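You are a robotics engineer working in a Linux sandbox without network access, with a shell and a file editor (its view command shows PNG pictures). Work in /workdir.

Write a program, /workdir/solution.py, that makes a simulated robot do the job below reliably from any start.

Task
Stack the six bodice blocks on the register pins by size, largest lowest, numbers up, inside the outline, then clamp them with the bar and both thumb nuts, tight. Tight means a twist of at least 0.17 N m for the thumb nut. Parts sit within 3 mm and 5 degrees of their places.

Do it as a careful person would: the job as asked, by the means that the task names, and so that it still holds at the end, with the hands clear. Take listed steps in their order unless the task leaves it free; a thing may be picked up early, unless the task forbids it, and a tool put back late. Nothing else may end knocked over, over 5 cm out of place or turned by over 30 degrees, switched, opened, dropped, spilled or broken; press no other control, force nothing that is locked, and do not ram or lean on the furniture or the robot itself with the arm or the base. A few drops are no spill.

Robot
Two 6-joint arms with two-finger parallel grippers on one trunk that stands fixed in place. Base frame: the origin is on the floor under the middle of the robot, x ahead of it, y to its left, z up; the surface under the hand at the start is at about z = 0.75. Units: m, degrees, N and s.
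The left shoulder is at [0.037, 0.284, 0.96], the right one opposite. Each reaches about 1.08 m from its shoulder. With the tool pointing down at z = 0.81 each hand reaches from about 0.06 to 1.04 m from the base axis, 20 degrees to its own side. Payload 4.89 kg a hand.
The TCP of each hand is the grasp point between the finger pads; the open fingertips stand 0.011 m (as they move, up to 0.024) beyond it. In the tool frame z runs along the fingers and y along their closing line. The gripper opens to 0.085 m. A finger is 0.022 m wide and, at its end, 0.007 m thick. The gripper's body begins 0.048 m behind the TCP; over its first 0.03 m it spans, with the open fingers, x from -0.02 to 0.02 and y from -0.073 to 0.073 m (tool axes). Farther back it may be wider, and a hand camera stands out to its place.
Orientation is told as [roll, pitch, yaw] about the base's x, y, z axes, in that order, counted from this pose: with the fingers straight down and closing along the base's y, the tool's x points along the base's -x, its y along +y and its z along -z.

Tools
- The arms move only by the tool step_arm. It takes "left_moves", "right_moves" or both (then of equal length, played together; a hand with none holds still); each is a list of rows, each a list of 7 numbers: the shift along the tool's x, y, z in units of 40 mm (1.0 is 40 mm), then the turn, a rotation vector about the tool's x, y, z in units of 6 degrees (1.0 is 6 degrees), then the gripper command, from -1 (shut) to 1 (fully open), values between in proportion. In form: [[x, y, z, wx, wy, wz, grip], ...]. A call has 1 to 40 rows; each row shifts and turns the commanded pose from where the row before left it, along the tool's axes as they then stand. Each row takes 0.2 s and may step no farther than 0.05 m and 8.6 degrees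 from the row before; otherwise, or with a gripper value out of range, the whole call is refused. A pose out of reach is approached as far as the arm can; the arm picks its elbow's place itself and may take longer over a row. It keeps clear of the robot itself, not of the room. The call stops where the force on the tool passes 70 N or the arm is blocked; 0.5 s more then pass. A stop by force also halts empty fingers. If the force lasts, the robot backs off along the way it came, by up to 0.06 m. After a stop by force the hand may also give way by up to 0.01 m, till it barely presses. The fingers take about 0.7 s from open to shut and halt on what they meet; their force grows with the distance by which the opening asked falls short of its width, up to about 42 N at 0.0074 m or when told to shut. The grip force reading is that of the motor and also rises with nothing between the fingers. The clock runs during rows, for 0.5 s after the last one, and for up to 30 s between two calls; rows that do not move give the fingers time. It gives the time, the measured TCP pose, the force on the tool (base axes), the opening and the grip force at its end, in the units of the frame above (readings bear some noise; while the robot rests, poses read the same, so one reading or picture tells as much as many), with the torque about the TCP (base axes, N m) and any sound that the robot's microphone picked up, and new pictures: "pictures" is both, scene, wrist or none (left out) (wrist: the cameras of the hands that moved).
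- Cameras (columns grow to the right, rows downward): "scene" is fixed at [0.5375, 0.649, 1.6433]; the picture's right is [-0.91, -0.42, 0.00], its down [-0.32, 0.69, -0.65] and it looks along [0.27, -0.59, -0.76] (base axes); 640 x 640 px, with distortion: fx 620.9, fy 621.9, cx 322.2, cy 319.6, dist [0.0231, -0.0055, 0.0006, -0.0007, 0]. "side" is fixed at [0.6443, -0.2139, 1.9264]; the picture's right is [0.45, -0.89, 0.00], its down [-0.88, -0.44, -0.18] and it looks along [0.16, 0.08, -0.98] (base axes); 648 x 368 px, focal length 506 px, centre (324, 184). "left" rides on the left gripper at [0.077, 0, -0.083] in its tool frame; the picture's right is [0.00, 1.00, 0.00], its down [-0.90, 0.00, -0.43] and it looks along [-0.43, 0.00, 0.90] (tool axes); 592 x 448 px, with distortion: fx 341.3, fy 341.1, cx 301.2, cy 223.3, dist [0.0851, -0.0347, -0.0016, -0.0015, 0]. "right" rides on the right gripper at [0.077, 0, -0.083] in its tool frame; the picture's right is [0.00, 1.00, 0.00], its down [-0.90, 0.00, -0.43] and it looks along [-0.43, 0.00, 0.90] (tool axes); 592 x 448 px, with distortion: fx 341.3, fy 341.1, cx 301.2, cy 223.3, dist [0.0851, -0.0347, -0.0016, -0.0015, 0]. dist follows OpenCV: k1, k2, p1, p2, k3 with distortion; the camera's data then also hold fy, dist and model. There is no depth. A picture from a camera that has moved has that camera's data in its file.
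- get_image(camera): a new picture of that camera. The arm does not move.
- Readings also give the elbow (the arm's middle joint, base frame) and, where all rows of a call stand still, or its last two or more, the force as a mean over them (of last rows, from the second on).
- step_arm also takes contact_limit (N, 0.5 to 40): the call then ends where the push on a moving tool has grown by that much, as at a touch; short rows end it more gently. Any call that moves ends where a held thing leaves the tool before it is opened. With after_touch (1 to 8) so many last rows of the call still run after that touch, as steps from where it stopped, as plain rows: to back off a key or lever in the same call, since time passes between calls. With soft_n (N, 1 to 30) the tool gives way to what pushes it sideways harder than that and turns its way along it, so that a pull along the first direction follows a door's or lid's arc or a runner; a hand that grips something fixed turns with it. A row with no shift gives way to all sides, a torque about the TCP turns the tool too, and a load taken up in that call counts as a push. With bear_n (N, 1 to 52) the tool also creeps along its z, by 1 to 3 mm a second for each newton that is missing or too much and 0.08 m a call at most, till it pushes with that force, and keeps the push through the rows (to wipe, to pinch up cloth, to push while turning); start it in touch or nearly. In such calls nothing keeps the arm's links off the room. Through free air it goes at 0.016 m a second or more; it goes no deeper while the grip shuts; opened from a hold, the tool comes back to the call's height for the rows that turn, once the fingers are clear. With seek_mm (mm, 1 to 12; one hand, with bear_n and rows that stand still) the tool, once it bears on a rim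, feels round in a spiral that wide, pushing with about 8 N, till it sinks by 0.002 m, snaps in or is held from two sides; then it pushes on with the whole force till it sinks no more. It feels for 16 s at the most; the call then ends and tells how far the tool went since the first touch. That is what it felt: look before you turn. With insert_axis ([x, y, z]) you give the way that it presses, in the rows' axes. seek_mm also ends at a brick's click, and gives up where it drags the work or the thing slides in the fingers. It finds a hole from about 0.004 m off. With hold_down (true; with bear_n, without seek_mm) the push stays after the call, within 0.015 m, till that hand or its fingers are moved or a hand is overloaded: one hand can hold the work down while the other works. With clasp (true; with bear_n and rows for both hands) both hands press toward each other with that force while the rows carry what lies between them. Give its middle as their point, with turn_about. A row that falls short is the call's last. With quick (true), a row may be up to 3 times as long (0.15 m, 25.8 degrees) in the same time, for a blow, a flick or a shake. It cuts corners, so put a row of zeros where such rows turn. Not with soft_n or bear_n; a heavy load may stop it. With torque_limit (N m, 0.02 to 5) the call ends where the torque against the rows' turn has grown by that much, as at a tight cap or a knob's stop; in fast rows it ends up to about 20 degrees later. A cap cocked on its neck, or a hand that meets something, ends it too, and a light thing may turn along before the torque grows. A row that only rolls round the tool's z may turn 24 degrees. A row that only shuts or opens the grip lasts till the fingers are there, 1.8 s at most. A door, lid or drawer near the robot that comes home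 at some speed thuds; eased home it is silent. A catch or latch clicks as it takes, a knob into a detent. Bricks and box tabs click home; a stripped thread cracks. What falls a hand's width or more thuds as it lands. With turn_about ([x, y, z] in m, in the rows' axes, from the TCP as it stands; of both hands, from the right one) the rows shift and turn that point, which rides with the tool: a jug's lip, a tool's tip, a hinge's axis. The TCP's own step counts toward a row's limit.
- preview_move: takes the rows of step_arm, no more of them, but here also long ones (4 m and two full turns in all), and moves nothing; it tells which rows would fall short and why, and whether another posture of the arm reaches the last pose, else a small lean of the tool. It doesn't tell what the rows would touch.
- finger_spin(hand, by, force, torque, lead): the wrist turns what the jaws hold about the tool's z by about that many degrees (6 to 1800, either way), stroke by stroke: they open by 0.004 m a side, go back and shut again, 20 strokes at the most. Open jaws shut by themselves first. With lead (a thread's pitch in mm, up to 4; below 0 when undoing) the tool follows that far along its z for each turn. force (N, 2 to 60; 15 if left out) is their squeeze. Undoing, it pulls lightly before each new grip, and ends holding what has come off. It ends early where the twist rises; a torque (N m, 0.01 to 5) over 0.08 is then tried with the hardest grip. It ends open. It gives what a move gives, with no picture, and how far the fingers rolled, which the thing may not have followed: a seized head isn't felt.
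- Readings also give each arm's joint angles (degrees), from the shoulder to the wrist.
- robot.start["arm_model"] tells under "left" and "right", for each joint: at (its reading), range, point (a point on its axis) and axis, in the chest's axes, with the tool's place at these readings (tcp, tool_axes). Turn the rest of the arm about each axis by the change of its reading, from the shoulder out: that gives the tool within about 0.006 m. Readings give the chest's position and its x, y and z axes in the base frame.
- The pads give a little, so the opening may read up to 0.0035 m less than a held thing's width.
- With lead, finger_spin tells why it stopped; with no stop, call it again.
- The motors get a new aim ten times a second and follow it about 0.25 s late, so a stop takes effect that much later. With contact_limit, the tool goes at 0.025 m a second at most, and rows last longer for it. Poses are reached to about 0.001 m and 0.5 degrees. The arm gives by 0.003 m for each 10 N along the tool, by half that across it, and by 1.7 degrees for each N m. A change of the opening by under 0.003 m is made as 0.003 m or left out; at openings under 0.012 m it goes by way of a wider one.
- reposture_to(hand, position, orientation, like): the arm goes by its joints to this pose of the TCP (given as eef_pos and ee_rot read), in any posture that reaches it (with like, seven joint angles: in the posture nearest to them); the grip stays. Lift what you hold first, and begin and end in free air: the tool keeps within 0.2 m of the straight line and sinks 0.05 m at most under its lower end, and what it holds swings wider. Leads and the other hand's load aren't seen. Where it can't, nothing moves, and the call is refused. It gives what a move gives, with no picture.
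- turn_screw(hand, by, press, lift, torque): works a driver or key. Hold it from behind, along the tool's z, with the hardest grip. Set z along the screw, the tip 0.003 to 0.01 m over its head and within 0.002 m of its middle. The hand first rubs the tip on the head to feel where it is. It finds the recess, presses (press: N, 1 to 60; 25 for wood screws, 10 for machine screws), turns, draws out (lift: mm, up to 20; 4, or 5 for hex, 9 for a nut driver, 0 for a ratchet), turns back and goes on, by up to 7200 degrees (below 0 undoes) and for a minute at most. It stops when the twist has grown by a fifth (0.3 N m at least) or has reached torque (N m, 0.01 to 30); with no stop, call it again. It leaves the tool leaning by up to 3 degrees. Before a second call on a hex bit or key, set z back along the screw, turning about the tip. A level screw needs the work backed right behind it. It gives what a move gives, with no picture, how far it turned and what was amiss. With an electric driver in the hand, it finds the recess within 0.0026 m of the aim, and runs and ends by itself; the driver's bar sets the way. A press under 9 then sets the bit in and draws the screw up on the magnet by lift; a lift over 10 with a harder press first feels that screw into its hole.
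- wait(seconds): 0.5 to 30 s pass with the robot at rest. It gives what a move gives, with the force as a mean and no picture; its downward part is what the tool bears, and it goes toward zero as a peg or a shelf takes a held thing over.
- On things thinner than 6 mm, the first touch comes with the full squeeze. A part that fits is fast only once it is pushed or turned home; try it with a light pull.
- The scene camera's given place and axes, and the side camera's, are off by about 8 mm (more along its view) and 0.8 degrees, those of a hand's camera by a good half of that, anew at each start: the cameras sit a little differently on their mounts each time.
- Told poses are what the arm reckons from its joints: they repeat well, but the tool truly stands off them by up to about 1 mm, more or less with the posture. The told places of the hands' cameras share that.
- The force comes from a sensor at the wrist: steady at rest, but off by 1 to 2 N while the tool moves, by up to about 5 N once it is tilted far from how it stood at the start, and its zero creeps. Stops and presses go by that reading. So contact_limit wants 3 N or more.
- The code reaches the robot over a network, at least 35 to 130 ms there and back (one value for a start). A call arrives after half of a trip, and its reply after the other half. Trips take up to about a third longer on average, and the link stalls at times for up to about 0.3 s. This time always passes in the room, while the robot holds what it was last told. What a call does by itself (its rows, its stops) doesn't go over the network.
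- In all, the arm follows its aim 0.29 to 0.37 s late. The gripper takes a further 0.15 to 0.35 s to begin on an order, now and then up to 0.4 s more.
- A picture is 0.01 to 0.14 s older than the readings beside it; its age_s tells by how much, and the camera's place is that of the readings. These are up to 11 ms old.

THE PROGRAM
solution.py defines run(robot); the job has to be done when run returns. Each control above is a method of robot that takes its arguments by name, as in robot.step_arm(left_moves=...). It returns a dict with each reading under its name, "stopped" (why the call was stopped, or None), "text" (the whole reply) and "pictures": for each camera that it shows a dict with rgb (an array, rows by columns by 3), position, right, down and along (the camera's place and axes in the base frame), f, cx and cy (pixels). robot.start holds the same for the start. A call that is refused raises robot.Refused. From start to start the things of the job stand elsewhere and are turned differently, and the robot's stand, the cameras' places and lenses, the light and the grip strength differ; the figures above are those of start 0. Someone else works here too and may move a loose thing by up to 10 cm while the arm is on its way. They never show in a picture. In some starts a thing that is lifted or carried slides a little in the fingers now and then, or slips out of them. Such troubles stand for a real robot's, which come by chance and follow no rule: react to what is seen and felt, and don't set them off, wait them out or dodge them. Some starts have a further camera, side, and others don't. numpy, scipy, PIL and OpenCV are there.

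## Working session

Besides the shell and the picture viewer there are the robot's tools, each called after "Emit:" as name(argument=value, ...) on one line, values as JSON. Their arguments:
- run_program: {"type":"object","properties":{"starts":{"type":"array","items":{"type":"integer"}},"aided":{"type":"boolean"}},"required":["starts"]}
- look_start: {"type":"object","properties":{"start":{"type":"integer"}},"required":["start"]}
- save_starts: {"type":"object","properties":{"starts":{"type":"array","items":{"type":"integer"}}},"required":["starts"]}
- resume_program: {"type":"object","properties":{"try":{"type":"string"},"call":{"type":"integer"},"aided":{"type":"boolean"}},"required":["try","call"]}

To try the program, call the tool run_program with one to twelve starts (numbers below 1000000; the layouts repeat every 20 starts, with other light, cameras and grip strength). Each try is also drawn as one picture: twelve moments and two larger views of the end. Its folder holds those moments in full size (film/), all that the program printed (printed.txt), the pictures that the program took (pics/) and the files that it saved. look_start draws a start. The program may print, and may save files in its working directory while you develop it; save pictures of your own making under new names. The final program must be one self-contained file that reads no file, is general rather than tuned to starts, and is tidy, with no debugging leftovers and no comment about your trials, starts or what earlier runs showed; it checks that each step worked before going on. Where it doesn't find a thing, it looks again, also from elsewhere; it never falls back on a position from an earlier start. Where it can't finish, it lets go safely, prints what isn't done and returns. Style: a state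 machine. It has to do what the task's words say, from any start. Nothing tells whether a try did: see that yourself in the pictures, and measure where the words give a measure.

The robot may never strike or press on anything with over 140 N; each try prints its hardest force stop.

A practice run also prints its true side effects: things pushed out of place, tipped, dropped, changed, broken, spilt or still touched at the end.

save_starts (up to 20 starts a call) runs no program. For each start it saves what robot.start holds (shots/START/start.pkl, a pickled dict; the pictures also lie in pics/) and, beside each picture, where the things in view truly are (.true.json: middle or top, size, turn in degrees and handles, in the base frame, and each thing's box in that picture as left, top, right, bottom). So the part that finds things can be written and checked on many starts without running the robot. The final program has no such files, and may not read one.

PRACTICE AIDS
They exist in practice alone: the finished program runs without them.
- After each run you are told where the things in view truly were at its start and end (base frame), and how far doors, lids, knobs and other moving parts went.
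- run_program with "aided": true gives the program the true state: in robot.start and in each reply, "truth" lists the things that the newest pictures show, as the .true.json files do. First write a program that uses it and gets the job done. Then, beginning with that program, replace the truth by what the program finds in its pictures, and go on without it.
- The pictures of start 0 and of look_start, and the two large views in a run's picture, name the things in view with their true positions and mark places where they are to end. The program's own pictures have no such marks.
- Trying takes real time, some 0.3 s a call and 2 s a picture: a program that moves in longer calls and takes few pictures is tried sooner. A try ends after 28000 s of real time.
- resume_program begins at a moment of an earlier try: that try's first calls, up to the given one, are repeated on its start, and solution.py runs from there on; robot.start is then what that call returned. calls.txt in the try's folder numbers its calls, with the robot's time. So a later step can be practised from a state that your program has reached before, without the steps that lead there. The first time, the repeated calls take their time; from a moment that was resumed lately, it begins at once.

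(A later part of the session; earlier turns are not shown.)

```bash
cd /workdir; cat > summ.py <<'E'
import json,glob,pickle,os
for i in range(20):
    th={}
    for f in glob.glob(f'shots/{i}/pics/*.true.json'):
        for t in json.load(open(f))['things']:
            th[(t['name'],tuple(t['centre']))]=t
    s=pickle.load(open(f'shots/{i}/start.pkl','rb'))
    print('==',i,list(s['pictures']),s['left_eef_pos'],s['right_eef_pos'],s['pictures']['scene']['position'], s['chest position'], s['left_ee_rot'])
    for k,t in sorted(th.items(),key=lambda x:(x[0][0],-x[1]['size'][1])):
        if 'reel' in k[0] and 'board' not in k[0]: continue
        print('   ',t['name'],t['centre'],t['size'],t['yaw'],t['tilt'],t['foot_top_z'],{a:b for a,b in t.items() if a not in('name','centre','size','yaw','tilt','foot_top_z','box')})
E
python3 summ.py
```

```text
== 0 ['scene', 'right', 'left', 'side'] [0.5222, 0.2043, 1.06] [0.6315, -0.2593, 1.0803] [0.5375 0.649  1.6433] [-0.0, -0.0001, 0.9598] [0.0, 0.0, 0.0]
    bodice block [0.849, 0.32, 0.77] [0.06, 0.118, 0.006] -92.0 0 [0.767, 0.773] {}
    bodice block [0.808, -0.05, 0.77] [0.057, 0.114, 0.006] -91.0 0 [0.767, 0.773] {}
    bodice block [0.85, 0.232, 0.77] [0.054, 0.11, 0.006] -88.0 0 [0.767, 0.773] {}
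    bodice block [0.808, -0.233, 0.77] [0.051, 0.106, 0.006] -90.0 0 [0.767, 0.773] {}
    bodice block [0.844, 0.417, 0.77] [0.048, 0.102, 0.006] -87.0 0 [0.767, 0.773] {}
    bodice block [0.806, -0.138, 0.77] [0.045, 0.098, 0.006] -86.0 0 [0.767, 0.773] {}
    clamp bar [0.743, 0.279, 0.771] [0.016, 0.074, 0.008] 1.0 0 [0.767, 0.775] {}
    nut parts board [0.778, -0.142, 0.758] [0.28, 0.21, 0.017] -89.0 0 [0.75, 0.767] {}
    reel parts board [0.798, -0.45, 0.758] [0.28, 0.21, 0.017] -90.0 0 [0.75, 0.767] {}
    register plate [0.835, 0.092, 0.785] [0.13, 0.15, 0.07] -94.0 0 [0.75, 0.82] {}
    thumb nut [0.716, 0.107, 0.757] [0.024, 0.024, 0.014] 68.0 0 [0.75, 0.764] {}
    thumb nut [0.705, -0.074, 0.766] [0.024, 0.024, 0.014] -105.0 0 [0.759, 0.773] {}
    top rail [0.738, -0.425, 0.772] [0.224, 0.034, 0.01] -90.0 0 [0.767, 0.777] {}
== 1 ['scene', 'right', 'left', 'side'] [0.5666, 0.3485, 1.0185] [0.5652, -0.2154, 1.0268] [ 0.5834 -0.8281  1.9413] [0.0, 0.0001, 0.9599] [0.0, 0.0, 0.0]
    bar parts board [0.84, 0.43, 0.758] [0.28, 0.21, 0.017] -86.0 0 [0.75, 0.767] {}
    bodice block [0.872, 0.431, 0.77] [0.06, 0.118, 0.006] -89.0 0 [0.767, 0.773] {}
    bodice block [0.829, 0.05, 0.77] [0.057, 0.114, 0.006] -92.0 0 [0.767, 0.773] {}
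    bodice block [0.878, 0.343, 0.77] [0.054, 0.11, 0.006] -85.0 0 [0.767, 0.773] {}
    bodice block [0.827, -0.134, 0.77] [0.051, 0.106, 0.006] -91.0 0 [0.767, 0.773] {}
    bodice block [0.861, 0.527, 0.77] [0.048, 0.102, 0.006] -84.0 0 [0.767, 0.773] {}
    bodice block [0.826, -0.038, 0.77] [0.045, 0.098, 0.006] -87.0 0 [0.767, 0.773] {}
    clamp bar [0.768, 0.384, 0.771] [0.016, 0.074, 0.008] 4.0 0 [0.767, 0.775] {}
    reel parts board [0.798, -0.35, 0.758] [0.28, 0.21, 0.017] -90.0 0 [0.75, 0.767] {}
    register plate [0.829, 0.19, 0.785] [0.13, 0.15, 0.07] -98.0 0 [0.75, 0.82] {}
    thumb nut [0.707, 0.095, 0.766] [0.024, 0.024, 0.014] 170.0 0 [0.759, 0.773] {}
    thumb nut [0.678, -0.025, 0.762] [0.024, 0.024, 0.014] -92.0 90 [0.745, 0.778] {}
    top rail [0.738, -0.325, 0.772] [0.224, 0.034, 0.01] -90.0 0 [0.767, 0.777] {}
== 2 ['scene', 'right', 'left', 'side'] [0.6801, 0.2525, 1.012] [0.6215, -0.2723, 1.0108] [1.1649 0.5063 1.7385] [0.0001, 0.0003, 0.9602] [0.0, 0.0, 0.0]
    bar parts board [0.749, 0.327, 0.758] [0.28, 0.21, 0.017] -83.0 0 [0.75, 0.767] {}
    bodice block [0.781, 0.33, 0.77] [0.06, 0.118, 0.006] -86.0 0 [0.767, 0.773] {}
    bodice block [0.706, -0.054, 0.77] [0.057, 0.114, 0.006] -91.0 0 [0.767, 0.773] {}
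    bodice block [0.791, 0.242, 0.77] [0.054, 0.11, 0.006] -82.0 0 [0.767, 0.773] {}
    bodice block [0.709, -0.237, 0.77] [0.051, 0.106, 0.006] -90.0 0 [0.767, 0.773] {}
    bodice block [0.766, 0.425, 0.77] [0.048, 0.102, 0.006] -81.0 0 [0.767, 0.773] {}
    bodice block [0.705, -0.142, 0.77] [0.045, 0.098, 0.006] -86.0 0 [0.767, 0.773] {}
    clamp bar [0.68, 0.278, 0.771] [0.016, 0.074, 0.008] 7.0 0 [0.767, 0.775] {}
    nut parts board [0.677, -0.147, 0.758] [0.28, 0.21, 0.017] -89.0 0 [0.75, 0.767] {}
    register plate [0.73, 0.08, 0.785] [0.13, 0.15, 0.07] -90.0 0 [0.75, 0.82] {}
    thumb nut [0.578, -0.077, 0.766] [0.024, 0.024, 0.014] 139.0 0 [0.759, 0.773] {}
    thumb nut [0.629, -0.178, 0.766] [0.024, 0.024, 0.014] -103.0 0 [0.759, 0.773] {}
    top rail [0.638, -0.425, 0.772] [0.224, 0.034, 0.01] -90.0 0 [0.767, 0.777] {}
== 3 ['scene', 'right', 'left', 'side'] [0.6254, 0.2087, 1.0751] [0.6204, -0.267, 1.0735] [ 0.1857 -0.6717  1.4204] [-0.0, 0.0001, 0.9601] [0.0, 0.0, 0.0]
    bodice block [0.723, 0.368, 0.77] [0.06, 0.118, 0.006] -94.0 0 [0.767, 0.773] {}
    bodice block [0.729, 0.0, 0.77] [0.057, 0.114, 0.006] -92.0 0 [0.767, 0.773] {}
    bodice block [0.721, 0.28, 0.77] [0.054, 0.11, 0.006] -90.0 0 [0.767, 0.773] {}
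    bodice block [0.727, -0.184, 0.77] [0.051, 0.106, 0.006] -91.0 0 [0.767, 0.773] {}
    bodice block [0.721, 0.465, 0.77] [0.048, 0.102, 0.006] -89.0 0 [0.767, 0.773] {}
    bodice block [0.726, -0.088, 0.77] [0.045, 0.098, 0.006] -87.0 0 [0.767, 0.773] {}
    clamp bar [0.615, 0.331, 0.771] [0.016, 0.074, 0.008] -1.0 0 [0.767, 0.775] {}
    reel parts board [0.698, -0.4, 0.758] [0.28, 0.21, 0.017] -90.0 0 [0.75, 0.767] {}
    register plate [0.725, 0.135, 0.785] [0.13, 0.15, 0.07] -89.0 0 [0.75, 0.82] {}
    thumb nut [0.618, 0.018, 0.766] [0.024, 0.024, 0.014] 165.0 0 [0.759, 0.773] {}
    thumb nut [0.584, -0.06, 0.76] [0.024, 0.024, 0.014] -51.0 44 [0.743, 0.777] {}
    top rail [0.638, -0.375, 0.772] [0.224, 0.034, 0.01] -90.0 0 [0.767, 0.777] {}
== 4 ['scene', 'right', 'left', 'side'] [0.6017, 0.3084, 1.0369] [0.5827, -0.1945, 1.0584] [ 1.0195 -0.6025  1.6727] [0.0, -0.0, 0.96] [0.0, 0.0, -0.3]
    bar parts board [0.795, 0.426, 0.758] [0.28, 0.21, 0.017] -84.0 0 [0.75, 0.767] {}
    bodice block [0.827, 0.428, 0.77] [0.06, 0.118, 0.006] -87.0 0 [0.767, 0.773] {}
    bodice block [0.779, 0.05, 0.77] [0.057, 0.114, 0.006] -92.0 0 [0.767, 0.773] {}
    bodice block [0.835, 0.34, 0.77] [0.054, 0.11, 0.006] -83.0 0 [0.767, 0.773] {}
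    bodice block [0.777, -0.134, 0.77] [0.051, 0.106, 0.006] -91.0 0 [0.767, 0.773] {}
    bodice block [0.814, 0.524, 0.77] [0.048, 0.102, 0.006] -82.0 0 [0.767, 0.773] {}
    bodice block [0.776, -0.038, 0.77] [0.045, 0.098, 0.006] -87.0 0 [0.767, 0.773] {}
    clamp bar [0.724, 0.379, 0.771] [0.016, 0.074, 0.008] 6.0 0 [0.767, 0.775] {}
    nut parts board [0.748, -0.042, 0.758] [0.28, 0.21, 0.017] -90.0 0 [0.75, 0.767] {}
    register plate [0.79, 0.19, 0.785] [0.13, 0.15, 0.07] -90.0 0 [0.75, 0.82] {}
    thumb nut [0.679, 0.158, 0.757] [0.024, 0.024, 0.014] -94.0 0 [0.75, 0.764] {}
    thumb nut [0.63, 0.036, 0.757] [0.024, 0.024, 0.014] 95.0 0 [0.75, 0.764] {}
    top rail [0.688, -0.325, 0.772] [0.224, 0.034, 0.01] -90.0 0 [0.767, 0.777] {}
== 5 ['scene', 'right', 'left', 'side'] [0.68, 0.3248, 1.0481] [0.5474, -0.1201, 1.041] [ 0.7156 -0.6109  1.663 ] [0.0001, 0.0, 0.9601] [0.0, 0.0, 0.0]
    bar parts board [0.73, 0.475, 0.758] [0.28, 0.21, 0.017] -96.0 0 [0.75, 0.767] {}
    bodice block [0.762, 0.471, 0.77] [0.06, 0.118, 0.006] -99.0 0 [0.767, 0.773] {}
    bodice block [0.726, 0.094, 0.77] [0.057, 0.114, 0.006] -91.0 0 [0.767, 0.773] {}
    bodice block [0.752, 0.383, 0.77] [0.054, 0.11, 0.006] -95.0 0 [0.767, 0.773] {}
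    bodice block [0.727, -0.089, 0.77] [0.051, 0.106, 0.006] -90.0 0 [0.767, 0.773] {}
    bodice block [0.769, 0.567, 0.77] [0.048, 0.102, 0.006] -94.0 0 [0.767, 0.773] {}
    bodice block [0.725, 0.006, 0.77] [0.045, 0.098, 0.006] -86.0 0 [0.767, 0.773] {}
    clamp bar [0.652, 0.444, 0.771] [0.016, 0.074, 0.008] -6.0 0 [0.767, 0.775] {}
    nut parts board [0.697, 0.002, 0.758] [0.28, 0.21, 0.017] -89.0 0 [0.75, 0.767] {}
    register plate [0.74, 0.24, 0.785] [0.13, 0.15, 0.07] -90.0 0 [0.75, 0.82] {}
    thumb nut [0.616, 0.044, 0.766] [0.024, 0.024, 0.014] 67.0 0 [0.759, 0.773] {}
    thumb nut [0.607, -0.04, 0.766] [0.024, 0.024, 0.014] -17.0 0 [0.759, 0.773] {}
    top rail [0.638, -0.275, 0.772] [0.224, 0.034, 0.01] -90.0 0 [0.767, 0.777] {}
== 6 ['scene', 'right', 'left', 'side'] [0.5277, 0.1892, 1.0726] [0.5054, -0.2423, 1.0817] [ 0.6739 -0.7453  1.6959] [-0.0001, -0.0001, 0.9602] [0.1, -0.1, 0.0]
    bodice block [0.909, 0.329, 0.77] [0.06, 0.118, 0.006] -92.0 0 [0.767, 0.773] {}
    bodice block [0.829, -0.05, 0.77] [0.057, 0.114, 0.006] -92.0 0 [0.767, 0.773] {}
    bodice block [0.91, 0.241, 0.77] [0.054, 0.11, 0.006] -88.0 0 [0.767, 0.773] {}
    bodice block [0.827, -0.234, 0.77] [0.051, 0.106, 0.006] -91.0 0 [0.767, 0.773] {}
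    bodice block [0.905, 0.426, 0.77] [0.048, 0.102, 0.006] -87.0 0 [0.767, 0.773] {}
    bodice block [0.826, -0.138, 0.77] [0.045, 0.098, 0.006] -87.0 0 [0.767, 0.773] {}
    clamp bar [0.803, 0.289, 0.771] [0.016, 0.074, 0.008] 1.0 0 [0.767, 0.775] {}
    nut parts board [0.798, -0.142, 0.758] [0.28, 0.21, 0.017] -90.0 0 [0.75, 0.767] {}
    register plate [0.815, 0.093, 0.785] [0.13, 0.15, 0.07] -92.0 0 [0.75, 0.82] {}
    thumb nut [0.702, 0.006, 0.761] [0.024, 0.024, 0.014] -158.0 52 [0.743, 0.779] {}
    thumb nut [0.723, -0.188, 0.766] [0.024, 0.024, 0.014] 124.0 0 [0.759, 0.773] {}
    top rail [0.738, -0.425, 0.772] [0.224, 0.034, 0.01] -90.0 0 [0.767, 0.777] {}
== 7 ['scene', 'right', 'left', 'side'] [0.6388, 0.2242, 1.0563] [0.6567, -0.2934, 1.0344] [ 1.1041 -0.6106  1.6768] [-0.0001, -0.0, 0.96] [0.0, 0.0, 0.0]
    bar parts board [0.66, 0.316, 0.758] [0.28, 0.21, 0.017] -93.0 0 [0.75, 0.767] {}
    bodice block [0.692, 0.313, 0.77] [0.06, 0.118, 0.006] -96.0 0 [0.767, 0.773] {}
    bodice block [0.679, -0.05, 0.77] [0.057, 0.114, 0.006] -92.0 0 [0.767, 0.773] {}
    bodice block [0.687, 0.224, 0.77] [0.054, 0.11, 0.006] -92.0 0 [0.767, 0.773] {}
    bodice block [0.677, -0.234, 0.77] [0.051, 0.106, 0.006] -91.0 0 [0.767, 0.773] {}
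    bodice block [0.695, 0.409, 0.77] [0.048, 0.102, 0.006] -91.0 0 [0.767, 0.773] {}
    bodice block [0.676, -0.138, 0.77] [0.045, 0.098, 0.006] -87.0 0 [0.767, 0.773] {}
    clamp bar [0.583, 0.28, 0.771] [0.016, 0.074, 0.008] -3.0 0 [0.767, 0.775] {}
    nut parts board [0.648, -0.142, 0.758] [0.28, 0.21, 0.017] -90.0 0 [0.75, 0.767] {}
    register plate [0.69, 0.09, 0.785] [0.13, 0.15, 0.07] -90.0 0 [0.75, 0.82] {}
    thumb nut [0.545, 0.129, 0.757] [0.024, 0.024, 0.014] -127.0 0 [0.75, 0.764] {}
    thumb nut [0.527, -0.173, 0.757] [0.024, 0.024, 0.014] 133.0 0 [0.75, 0.764] {}
    top rail [0.588, -0.425, 0.772] [0.224, 0.034, 0.01] -90.0 0 [0.767, 0.777] {}
== 8 ['scene', 'right', 'left', 'side'] [0.6333, 0.2159, 1.0056] [0.5467, -0.2364, 1.0286] [ 0.6536 -0.7762  1.6119] [-0.0001, -0.0002, 0.9603] [0.0, 0.0, 0.0]
    bar parts board [0.766, 0.331, 0.758] [0.28, 0.21, 0.017] -90.0 0 [0.75, 0.767] {}
    bodice block [0.798, 0.33, 0.77] [0.06, 0.118, 0.006] -93.0 0 [0.767, 0.773] {}
    bodice block [0.768, -0.06, 0.77] [0.057, 0.114, 0.006] -94.0 0 [0.767, 0.773] {}
    bodice block [0.797, 0.241, 0.77] [0.054, 0.11, 0.006] -89.0 0 [0.767, 0.773] {}
    bodice block [0.76, -0.243, 0.77] [0.051, 0.106, 0.006] -93.0 0 [0.767, 0.773] {}
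    bodice block [0.796, 0.426, 0.77] [0.048, 0.102, 0.006] -88.0 0 [0.767, 0.773] {}
    bodice block [0.762, -0.148, 0.77] [0.045, 0.098, 0.006] -89.0 0 [0.767, 0.773] {}
    clamp bar [0.691, 0.292, 0.771] [0.016, 0.074, 0.008] 0.0 0 [0.767, 0.775] {}
    nut parts board [0.734, -0.151, 0.758] [0.28, 0.21, 0.017] -92.0 0 [0.75, 0.767] {}
    reel parts board [0.748, -0.45, 0.758] [0.28, 0.21, 0.017] -90.0 0 [0.75, 0.767] {}
    register plate [0.775, 0.091, 0.785] [0.13, 0.15, 0.07] -86.0 0 [0.75, 0.82] {}
    thumb nut [0.662, 0.043, 0.757] [0.024, 0.024, 0.014] 16.0 0 [0.75, 0.764] {}
    thumb nut [0.681, -0.132, 0.766] [0.024, 0.024, 0.014] -136.0 0 [0.759, 0.773] {}
    top rail [0.688, -0.425, 0.772] [0.224, 0.034, 0.01] -90.0 0 [0.767, 0.777] {}
== 9 ['scene', 'right', 'left', 'side'] [0.6243, 0.3067, 1.0679] [0.6377, -0.2351, 0.9965] [0.4382 0.8572 1.5249] [0.0001, -0.0001, 0.9598] [0.0, 0.0, -0.1]
    bodice block [0.776, 0.472, 0.77] [0.06, 0.118, 0.006] -95.0 0 [0.767, 0.773] {}
    bodice block [0.779, 0.1, 0.77] [0.057, 0.114, 0.006] -92.0 0 [0.767, 0.773] {}
    bodice block [0.773, 0.384, 0.77] [0.054, 0.11, 0.006] -91.0 0 [0.767, 0.773] {}
    bodice block [0.777, -0.084, 0.77] [0.051, 0.106, 0.006] -91.0 0 [0.767, 0.773] {}
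    bodice block [0.776, 0.569, 0.77] [0.048, 0.102, 0.006] -90.0 0 [0.767, 0.773] {}
    bodice block [0.776, 0.012, 0.77] [0.045, 0.098, 0.006] -87.0 0 [0.767, 0.773] {}
    clamp bar [0.668, 0.436, 0.771] [0.016, 0.074, 0.008] -2.0 0 [0.767, 0.775] {}
    reel parts board [0.748, -0.3, 0.758] [0.28, 0.21, 0.017] -90.0 0 [0.75, 0.767] {}
    register plate [0.783, 0.242, 0.785] [0.13, 0.15, 0.07] -93.0 0 [0.75, 0.82] {}
    thumb nut [0.675, 0.14, 0.766] [0.024, 0.024, 0.014] 97.0 0 [0.759, 0.773] {}
    thumb nut [0.621, 0.045, 0.757] [0.024, 0.024, 0.014] 139.0 0 [0.75, 0.764] {}
    top rail [0.688, -0.275, 0.772] [0.224, 0.034, 0.01] -90.0 0 [0.767, 0.777] {}
== 10 ['scene', 'right', 'left', 'side'] [0.6205, 0.3488, 1.0098] [0.6244, -0.1912, 1.0152] [ 0.7238 -0.7549  1.5539] [-0.0001, -0.0001, 0.9602] [0.0, 0.0, 0.0]
    bar parts board [0.835, 0.375, 0.758] [0.28, 0.21, 0.017] -84.0 0 [0.75, 0.767] {}
    bodice block [0.867, 0.377, 0.77] [0.06, 0.118, 0.006] -87.0 0 [0.767, 0.773] {}
    bodice block [0.829, 0.0, 0.77] [0.057, 0.114, 0.006] -92.0 0 [0.767, 0.773] {}
    bodice block [0.876, 0.289, 0.77] [0.054, 0.11, 0.006] -83.0 0 [0.767, 0.773] {}
    bodice block [0.827, -0.184, 0.77] [0.051, 0.106, 0.006] -91.0 0 [0.767, 0.773] {}
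    bodice block [0.855, 0.473, 0.77] [0.048, 0.102, 0.006] -82.0 0 [0.767, 0.773] {}
    bodice block [0.826, -0.088, 0.77] [0.045, 0.098, 0.006] -87.0 0 [0.767, 0.773] {}
    clamp bar [0.765, 0.328, 0.771] [0.016, 0.074, 0.008] 6.0 0 [0.767, 0.775] {}
    nut parts board [0.798, -0.092, 0.758] [0.28, 0.21, 0.017] -90.0 0 [0.75, 0.767] {}
    reel parts board [0.798, -0.4, 0.758] [0.28, 0.21, 0.017] -90.0 0 [0.75, 0.767] {}
    register plate [0.824, 0.138, 0.785] [0.13, 0.15, 0.07] -94.0 0 [0.75, 0.82] {}
    thumb nut [0.701, 0.137, 0.757] [0.024, 0.024, 0.014] -65.0 0 [0.75, 0.764] {}
    thumb nut [0.702, -0.076, 0.766] [0.024, 0.024, 0.014] -111.0 0 [0.759, 0.773] {}
    top rail [0.738, -0.375, 0.772] [0.224, 0.034, 0.01] -90.0 0 [0.767, 0.777] {}
== 11 ['scene', 'right', 'left', 'side'] [0.5859, 0.4094, 0.9993] [0.5522, -0.095, 1.1046] [ 0.6593 -0.4632  1.7781] [-0.0001, -0.0001, 0.9601] [0.0, 0.0, 0.0]
    bar parts board [0.683, 0.482, 0.758] [0.28, 0.21, 0.017] -87.0 0 [0.75, 0.767] {}
    bodice block [0.715, 0.483, 0.77] [0.06, 0.118, 0.006] -90.0 0 [0.767, 0.773] {}
    bodice block [0.724, 0.1, 0.77] [0.057, 0.114, 0.006] -93.0 0 [0.767, 0.773] {}
    bodice block [0.719, 0.395, 0.77] [0.054, 0.11, 0.006] -86.0 0 [0.767, 0.773] {}
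    bodice block [0.717, -0.083, 0.77] [0.051, 0.106, 0.006] -92.0 0 [0.767, 0.773] {}
    bodice block [0.706, 0.579, 0.77] [0.048, 0.102, 0.006] -85.0 0 [0.767, 0.773] {}
    bodice block [0.719, 0.013, 0.77] [0.045, 0.098, 0.006] -88.0 0 [0.767, 0.773] {}
    clamp bar [0.61, 0.438, 0.771] [0.016, 0.074, 0.008] 3.0 0 [0.767, 0.775] {}
    nut parts board [0.69, 0.01, 0.758] [0.28, 0.21, 0.017] -91.0 0 [0.75, 0.767] {}
    register plate [0.708, 0.243, 0.785] [0.13, 0.15, 0.07] -92.0 0 [0.75, 0.82] {}
    thumb nut [0.613, 0.127, 0.766] [0.024, 0.024, 0.014] 175.0 0 [0.759, 0.773] {}
    thumb nut [0.597, 0.063, 0.766] [0.024, 0.024, 0.014] 89.0 0 [0.759, 0.773] {}
    top rail [0.638, -0.275, 0.772] [0.224, 0.034, 0.01] -90.0 0 [0.767, 0.777] {}
== 12 ['scene', 'right', 'left', 'side'] [0.6336, 0.3341, 1.0823] [0.6897, -0.2523, 1.0148] [ 0.0292 -1.1538  2.0482] [0.0001, 0.0001, 0.9599] [0.0, 0.0, 0.0]
    bodice block [0.726, 0.371, 0.77] [0.06, 0.118, 0.006] -92.0 0 [0.767, 0.773] {}
    bodice block [0.729, 0.0, 0.77] [0.057, 0.114, 0.006] -92.0 0 [0.767, 0.773] {}
    bodice block [0.727, 0.282, 0.77] [0.054, 0.11, 0.006] -88.0 0 [0.767, 0.773] {}
    bodice block [0.727, -0.184, 0.77] [0.051, 0.106, 0.006] -91.0 0 [0.767, 0.773] {}
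    bodice block [0.722, 0.467, 0.77] [0.048, 0.102, 0.006] -87.0 0 [0.767, 0.773] {}
    bodice block [0.726, -0.088, 0.77] [0.045, 0.098, 0.006] -87.0 0 [0.767, 0.773] {}
    clamp bar [0.62, 0.33, 0.771] [0.016, 0.074, 0.008] 1.0 0 [0.767, 0.775] {}
    nut parts board [0.698, -0.092, 0.758] [0.28, 0.21, 0.017] -90.0 0 [0.75, 0.767] {}
    reel parts board [0.698, -0.4, 0.758] [0.28, 0.21, 0.017] -90.0 0 [0.75, 0.767] {}
    register plate [0.713, 0.145, 0.785] [0.13, 0.15, 0.07] -89.0 0 [0.75, 0.82] {}
    thumb nut [0.646, -0.038, 0.766] [0.024, 0.024, 0.014] 0.0 0 [0.759, 0.773] {}
    thumb nut [0.572, -0.156, 0.757] [0.024, 0.024, 0.014] -30.0 0 [0.75, 0.764] {}
    top rail [0.638, -0.375, 0.772] [0.224, 0.034, 0.01] -90.0 0 [0.767, 0.777] {}
== 13 ['scene', 'right', 'left', 'side'] [0.6256, 0.4333, 1.0626] [0.6205, -0.2098, 1.077] [1.3183 0.7021 1.5604] [-0.0001, 0.0, 0.9599] [0.0, 0.0, 0.0]
    bar parts board [0.706, 0.425, 0.758] [0.28, 0.21, 0.017] -89.0 0 [0.75, 0.767] {}
    bodice block [0.738, 0.424, 0.77] [0.06, 0.118, 0.006] -92.0 0 [0.767, 0.773] {}
    bodice block [0.729, 0.05, 0.77] [0.057, 0.114, 0.006] -92.0 0 [0.767, 0.773] {}
    bodice block [0.738, 0.335, 0.77] [0.054, 0.11, 0.006] -88.0 0 [0.767, 0.773] {}
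    bodice block [0.727, -0.134, 0.77] [0.051, 0.106, 0.006] -91.0 0 [0.767, 0.773] {}
    bodice block [0.734, 0.52, 0.77] [0.048, 0.102, 0.006] -87.0 0 [0.767, 0.773] {}
    bodice block [0.726, -0.038, 0.77] [0.045, 0.098, 0.006] -87.0 0 [0.767, 0.773] {}
    clamp bar [0.631, 0.384, 0.771] [0.016, 0.074, 0.008] 1.0 0 [0.767, 0.775] {}
    reel parts board [0.698, -0.35, 0.758] [0.28, 0.21, 0.017] -90.0 0 [0.75, 0.767] {}
    register plate [0.737, 0.185, 0.785] [0.13, 0.15, 0.07] -88.0 0 [0.75, 0.82] {}
    thumb nut [0.603, 0.226, 0.757] [0.024, 0.024, 0.014] 51.0 0 [0.75, 0.764] {}
    thumb nut [0.642, 0.004, 0.766] [0.024, 0.024, 0.014] 57.0 0 [0.759, 0.773] {}
    top rail [0.638, -0.325, 0.772] [0.224, 0.034, 0.01] -90.0 0 [0.767, 0.777] {}
== 14 ['scene', 'right', 'left', 'side'] [0.5085, 0.2348, 1.1018] [0.5826, -0.1979, 1.0355] [0.4734 0.7682 1.6265] [-0.0, -0.0001, 0.9601] [-0.1, 0.1, 0.0]
    bodice block [0.798, 0.443, 0.77] [0.06, 0.118, 0.006] -93.0 0 [0.767, 0.773] {}
    bodice block [0.779, 0.05, 0.77] [0.057, 0.114, 0.006] -92.0 0 [0.767, 0.773] {}
    bodice block [0.797, 0.354, 0.77] [0.054, 0.11, 0.006] -89.0 0 [0.767, 0.773] {}
    bodice block [0.777, -0.134, 0.77] [0.051, 0.106, 0.006] -91.0 0 [0.767, 0.773] {}
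    bodice block [0.796, 0.539, 0.77] [0.048, 0.102, 0.006] -88.0 0 [0.767, 0.773] {}
    bodice block [0.776, -0.038, 0.77] [0.045, 0.098, 0.006] -87.0 0 [0.767, 0.773] {}
    clamp bar [0.691, 0.404, 0.771] [0.016, 0.074, 0.008] 0.0 0 [0.767, 0.775] {}
    nut parts board [0.748, -0.042, 0.758] [0.28, 0.21, 0.017] -90.0 0 [0.75, 0.767] {}
    reel parts board [0.748, -0.35, 0.758] [0.28, 0.21, 0.017] -90.0 0 [0.75, 0.767] {}
    register plate [0.908, 0.192, 0.785] [0.13, 0.15, 0.07] 87.0 0 [0.75, 0.82] {}
    thumb nut [0.672, 0.043, 0.766] [0.024, 0.024, 0.014] -90.0 0 [0.759, 0.773] {}
    thumb nut [0.62, 0.041, 0.757] [0.024, 0.024, 0.014] -86.0 0 [0.75, 0.764] {}
    top rail [0.688, -0.325, 0.772] [0.224, 0.034, 0.01] -90.0 0 [0.767, 0.777] {}
== 15 ['scene', 'right', 'left', 'side'] [0.5285, 0.3399, 1.0843] [0.6105, -0.2481, 1.0579] [0.4656 0.9152 1.4707] [0.0001, -0.0, 0.9601] [0.0, 0.0, 0.0]
    bodice block [0.832, 0.467, 0.77] [0.06, 0.118, 0.006] -95.0 0 [0.767, 0.773] {}
    bodice block [0.829, 0.1, 0.77] [0.057, 0.114, 0.006] -92.0 0 [0.767, 0.773] {}
    bodice block [0.829, 0.378, 0.77] [0.054, 0.11, 0.006] -91.0 0 [0.767, 0.773] {}
    bodice block [0.827, -0.084, 0.77] [0.051, 0.106, 0.006] -91.0 0 [0.767, 0.773] {}
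    bodice block [0.831, 0.563, 0.77] [0.048, 0.102, 0.006] -90.0 0 [0.767, 0.773] {}
    bodice block [0.826, 0.012, 0.77] [0.045, 0.098, 0.006] -87.0 0 [0.767, 0.773] {}
    clamp bar [0.724, 0.431, 0.771] [0.016, 0.074, 0.008] -2.0 0 [0.767, 0.775] {}
    end knob [0.738, -0.418, 0.769] [0.024, 0.024, 0.02] -90.0 0 [0.759, 0.779] {}
    reel parts board [0.798, -0.3, 0.758] [0.28, 0.21, 0.017] -90.0 0 [0.75, 0.767] {}
    register plate [0.791, 0.238, 0.785] [0.13, 0.15, 0.07] 86.0 0 [0.75, 0.82] {}
    thumb nut [0.685, 0.033, 0.761] [0.024, 0.024, 0.014] -69.0 49 [0.743, 0.778] {}
    thumb nut [0.741, -0.057, 0.766] [0.024, 0.024, 0.014] -94.0 0 [0.759, 0.773] {}
    top rail [0.738, -0.275, 0.772] [0.224, 0.034, 0.01] -90.0 0 [0.767, 0.777] {}
== 16 ['scene', 'right', 'left', 'side'] [0.569, 0.4033, 1.0979] [0.5882, -0.1346, 1.0395] [0.4884 1.1035 1.8248] [0.0001, -0.0001, 0.96] [-0.1, 0.1, 0.0]
    bodice block [0.803, 0.481, 0.77] [0.06, 0.118, 0.006] -93.0 0 [0.767, 0.773] {}
    bodice block [0.829, 0.1, 0.77] [0.057, 0.114, 0.006] -92.0 0 [0.767, 0.773] {}
    bodice block [0.803, 0.392, 0.77] [0.054, 0.11, 0.006] -89.0 0 [0.767, 0.773] {}
    bodice block [0.827, -0.084, 0.77] [0.051, 0.106, 0.006] -91.0 0 [0.767, 0.773] {}
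    bodice block [0.8, 0.577, 0.77] [0.048, 0.102, 0.006] -88.0 0 [0.767, 0.773] {}
    bodice block [0.826, 0.012, 0.77] [0.045, 0.098, 0.006] -87.0 0 [0.767, 0.773] {}
    clamp bar [0.696, 0.441, 0.771] [0.016, 0.074, 0.008] 0.0 0 [0.767, 0.775] {}
    nut parts board [0.798, 0.008, 0.758] [0.28, 0.21, 0.017] -90.0 0 [0.75, 0.767] {}
    reel parts board [0.798, -0.3, 0.758] [0.28, 0.21, 0.017] -90.0 0 [0.75, 0.767] {}
    register plate [0.833, 0.248, 0.785] [0.13, 0.15, 0.07] -92.0 0 [0.75, 0.82] {}
    thumb nut [0.707, 0.156, 0.761] [0.024, 0.024, 0.014] 160.0 47 [0.744, 0.777] {}
    thumb nut [0.679, -0.028, 0.757] [0.024, 0.024, 0.014] -99.0 0 [0.75, 0.764] {}
    top rail [0.738, -0.275, 0.772] [0.224, 0.034, 0.01] -90.0 0 [0.767, 0.777] {}
== 17 ['scene', 'right', 'left', 'side'] [0.5378, 0.3858, 1.0417] [0.5508, -0.1046, 1.0116] [ 1.3624 -0.1478  1.6939] [0.0001, 0.0001, 0.9599] [0.0, 0.0, 0.1]
    bar parts board [0.657, 0.437, 0.758] [0.28, 0.21, 0.017] -90.0 0 [0.75, 0.767] {}
    bodice block [0.689, 0.435, 0.77] [0.06, 0.118, 0.006] -93.0 0 [0.767, 0.773] {}
    bodice block [0.679, 0.05, 0.77] [0.057, 0.114, 0.006] -92.0 0 [0.767, 0.773] {}
    bodice block [0.687, 0.347, 0.77] [0.054, 0.11, 0.006] -89.0 0 [0.767, 0.773] {}
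    bodice block [0.677, -0.134, 0.77] [0.051, 0.106, 0.006] -91.0 0 [0.767, 0.773] {}
    bodice block [0.686, 0.532, 0.77] [0.048, 0.102, 0.006] -88.0 0 [0.767, 0.773] {}
    bodice block [0.676, -0.038, 0.77] [0.045, 0.098, 0.006] -87.0 0 [0.767, 0.773] {}
    clamp bar [0.581, 0.397, 0.771] [0.016, 0.074, 0.008] 0.0 0 [0.767, 0.775] {}
    nut parts board [0.648, -0.042, 0.758] [0.28, 0.21, 0.017] -90.0 0 [0.75, 0.767] {}
    register plate [0.677, 0.185, 0.785] [0.13, 0.15, 0.07] -92.0 0 [0.75, 0.82] {}
    thumb nut [0.559, 0.25, 0.757] [0.024, 0.024, 0.014] -127.0 0 [0.75, 0.764] {}
    thumb nut [0.533, -0.024, 0.759] [0.024, 0.024, 0.014] -57.0 17 [0.747, 0.771] {}
    top rail [0.588, -0.325, 0.772] [0.224, 0.034, 0.01] -90.0 0 [0.767, 0.777] {}
== 18 ['scene', 'right', 'left', 'side'] [0.5924, 0.2252, 1.0764] [0.6872, -0.2944, 1.0095] [ 0.3063 -0.4948  1.6468] [0.0001, -0.0, 0.96] [0.0, 0.0, 0.0]
    bodice block [0.797, 0.367, 0.77] [0.06, 0.118, 0.006] -96.0 0 [0.767, 0.773] {}
    bodice block [0.779, 0.0, 0.77] [0.057, 0.114, 0.006] -92.0 0 [0.767, 0.773] {}
    bodice block [0.791, 0.279, 0.77] [0.054, 0.11, 0.006] -92.0 0 [0.767, 0.773] {}
    bodice block [0.777, -0.184, 0.77] [0.051, 0.106, 0.006] -91.0 0 [0.767, 0.773] {}
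    bodice block [0.799, 0.463, 0.77] [0.048, 0.102, 0.006] -91.0 0 [0.767, 0.773] {}
    bodice block [0.776, -0.088, 0.77] [0.045, 0.098, 0.006] -87.0 0 [0.767, 0.773] {}
    clamp bar [0.688, 0.334, 0.771] [0.016, 0.074, 0.008] -3.0 0 [0.767, 0.775] {}
    reel parts board [0.748, -0.4, 0.758] [0.28, 0.21, 0.017] -90.0 0 [0.75, 0.767] {}
    register plate [0.79, 0.14, 0.785] [0.13, 0.15, 0.07] -90.0 0 [0.75, 0.82] {}
    thumb nut [0.641, 0.174, 0.757] [0.024, 0.024, 0.014] -34.0 0 [0.75, 0.764] {}
    thumb nut [0.623, -0.094, 0.757] [0.024, 0.024, 0.014] 66.0 0 [0.75, 0.764] {}
    top rail [0.688, -0.375, 0.772] [0.224, 0.034, 0.01] -90.0 0 [0.767, 0.777] {}
== 19 ['scene', 'right', 'left', 'side'] [0.6346, 0.2807, 1.0786] [0.6851, -0.4248, 1.0429] [ 0.4037 -0.5201  1.7615] [0.0, -0.0001, 0.9601] [0.2, -0.2, -0.2]
    bodice block [0.775, 0.33, 0.77] [0.06, 0.118, 0.006] -97.0 0 [0.767, 0.773] {}
    bodice block [0.729, -0.05, 0.77] [0.057, 0.114, 0.006] -92.0 0 [0.767, 0.773] {}
    bodice block [0.768, 0.242, 0.77] [0.054, 0.11, 0.006] -93.0 0 [0.767, 0.773] {}
    bodice block [0.727, -0.234, 0.77] [0.051, 0.106, 0.006] -91.0 0 [0.767, 0.773] {}
    bodice block [0.779, 0.426, 0.77] [0.048, 0.102, 0.006] -92.0 0 [0.767, 0.773] {}
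    bodice block [0.726, -0.138, 0.77] [0.045, 0.098, 0.006] -87.0 0 [0.767, 0.773] {}
    clamp bar [0.665, 0.299, 0.771] [0.016, 0.074, 0.008] -4.0 0 [0.767, 0.775] {}
    reel parts board [0.698, -0.45, 0.758] [0.28, 0.21, 0.017] -90.0 0 [0.75, 0.767] {}
    register plate [0.735, 0.089, 0.785] [0.13, 0.15, 0.07] -93.0 0 [0.75, 0.82] {}
    thumb nut [0.622, -0.057, 0.766] [0.024, 0.024, 0.014] -90.0 0 [0.759, 0.773] {}
    thumb nut [0.578, -0.201, 0.762] [0.024, 0.024, 0.014] 95.0 90 [0.748, 0.776] {}
    top rail [0.638, -0.425, 0.772] [0.224, 0.034, 0.01] -90.0 0 [0.767, 0.777] {}
```

```bash
cd /workdir; mkdir -p v; python3 -c "
import cv2,numpy as np
for k in range(2):
  ims=[cv2.imread(f'shots/{i}/pics/000_scene.png') for i in range(k*10,k*10+10)]
  print([i.shape for i in ims])
  ims=[cv2.resize(i,(int(i.shape[1]*480/i.shape[0]),480)) for i in ims]
  ims=[cv2.copyMakeBorder(i,0,0,0,max(0,480-i.shape[1]),cv2.BORDER_CONSTANT)[:,:480] for i in ims]
  cv2.imwrite(f'v/m{k}.png',np.vstack([np.hstack(ims[:4]),np.hstack(ims[4:8]),np.hstack(ims[8:]+ims[:2])]))
"
```

```text
[(640, 640, 3), (640, 640, 3), (640, 640, 3), (640, 640, 3), (640, 640, 3), (640, 640, 3), (640, 640, 3), (640, 640, 3), (640, 640, 3), (640, 640, 3)]
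[(640, 640, 3), (640, 640, 3), (640, 640, 3), (640, 640, 3), (640, 640, 3), (640, 640, 3), (640, 640, 3), (640, 640, 3), (640, 640, 3), (640, 640, 3)]
```

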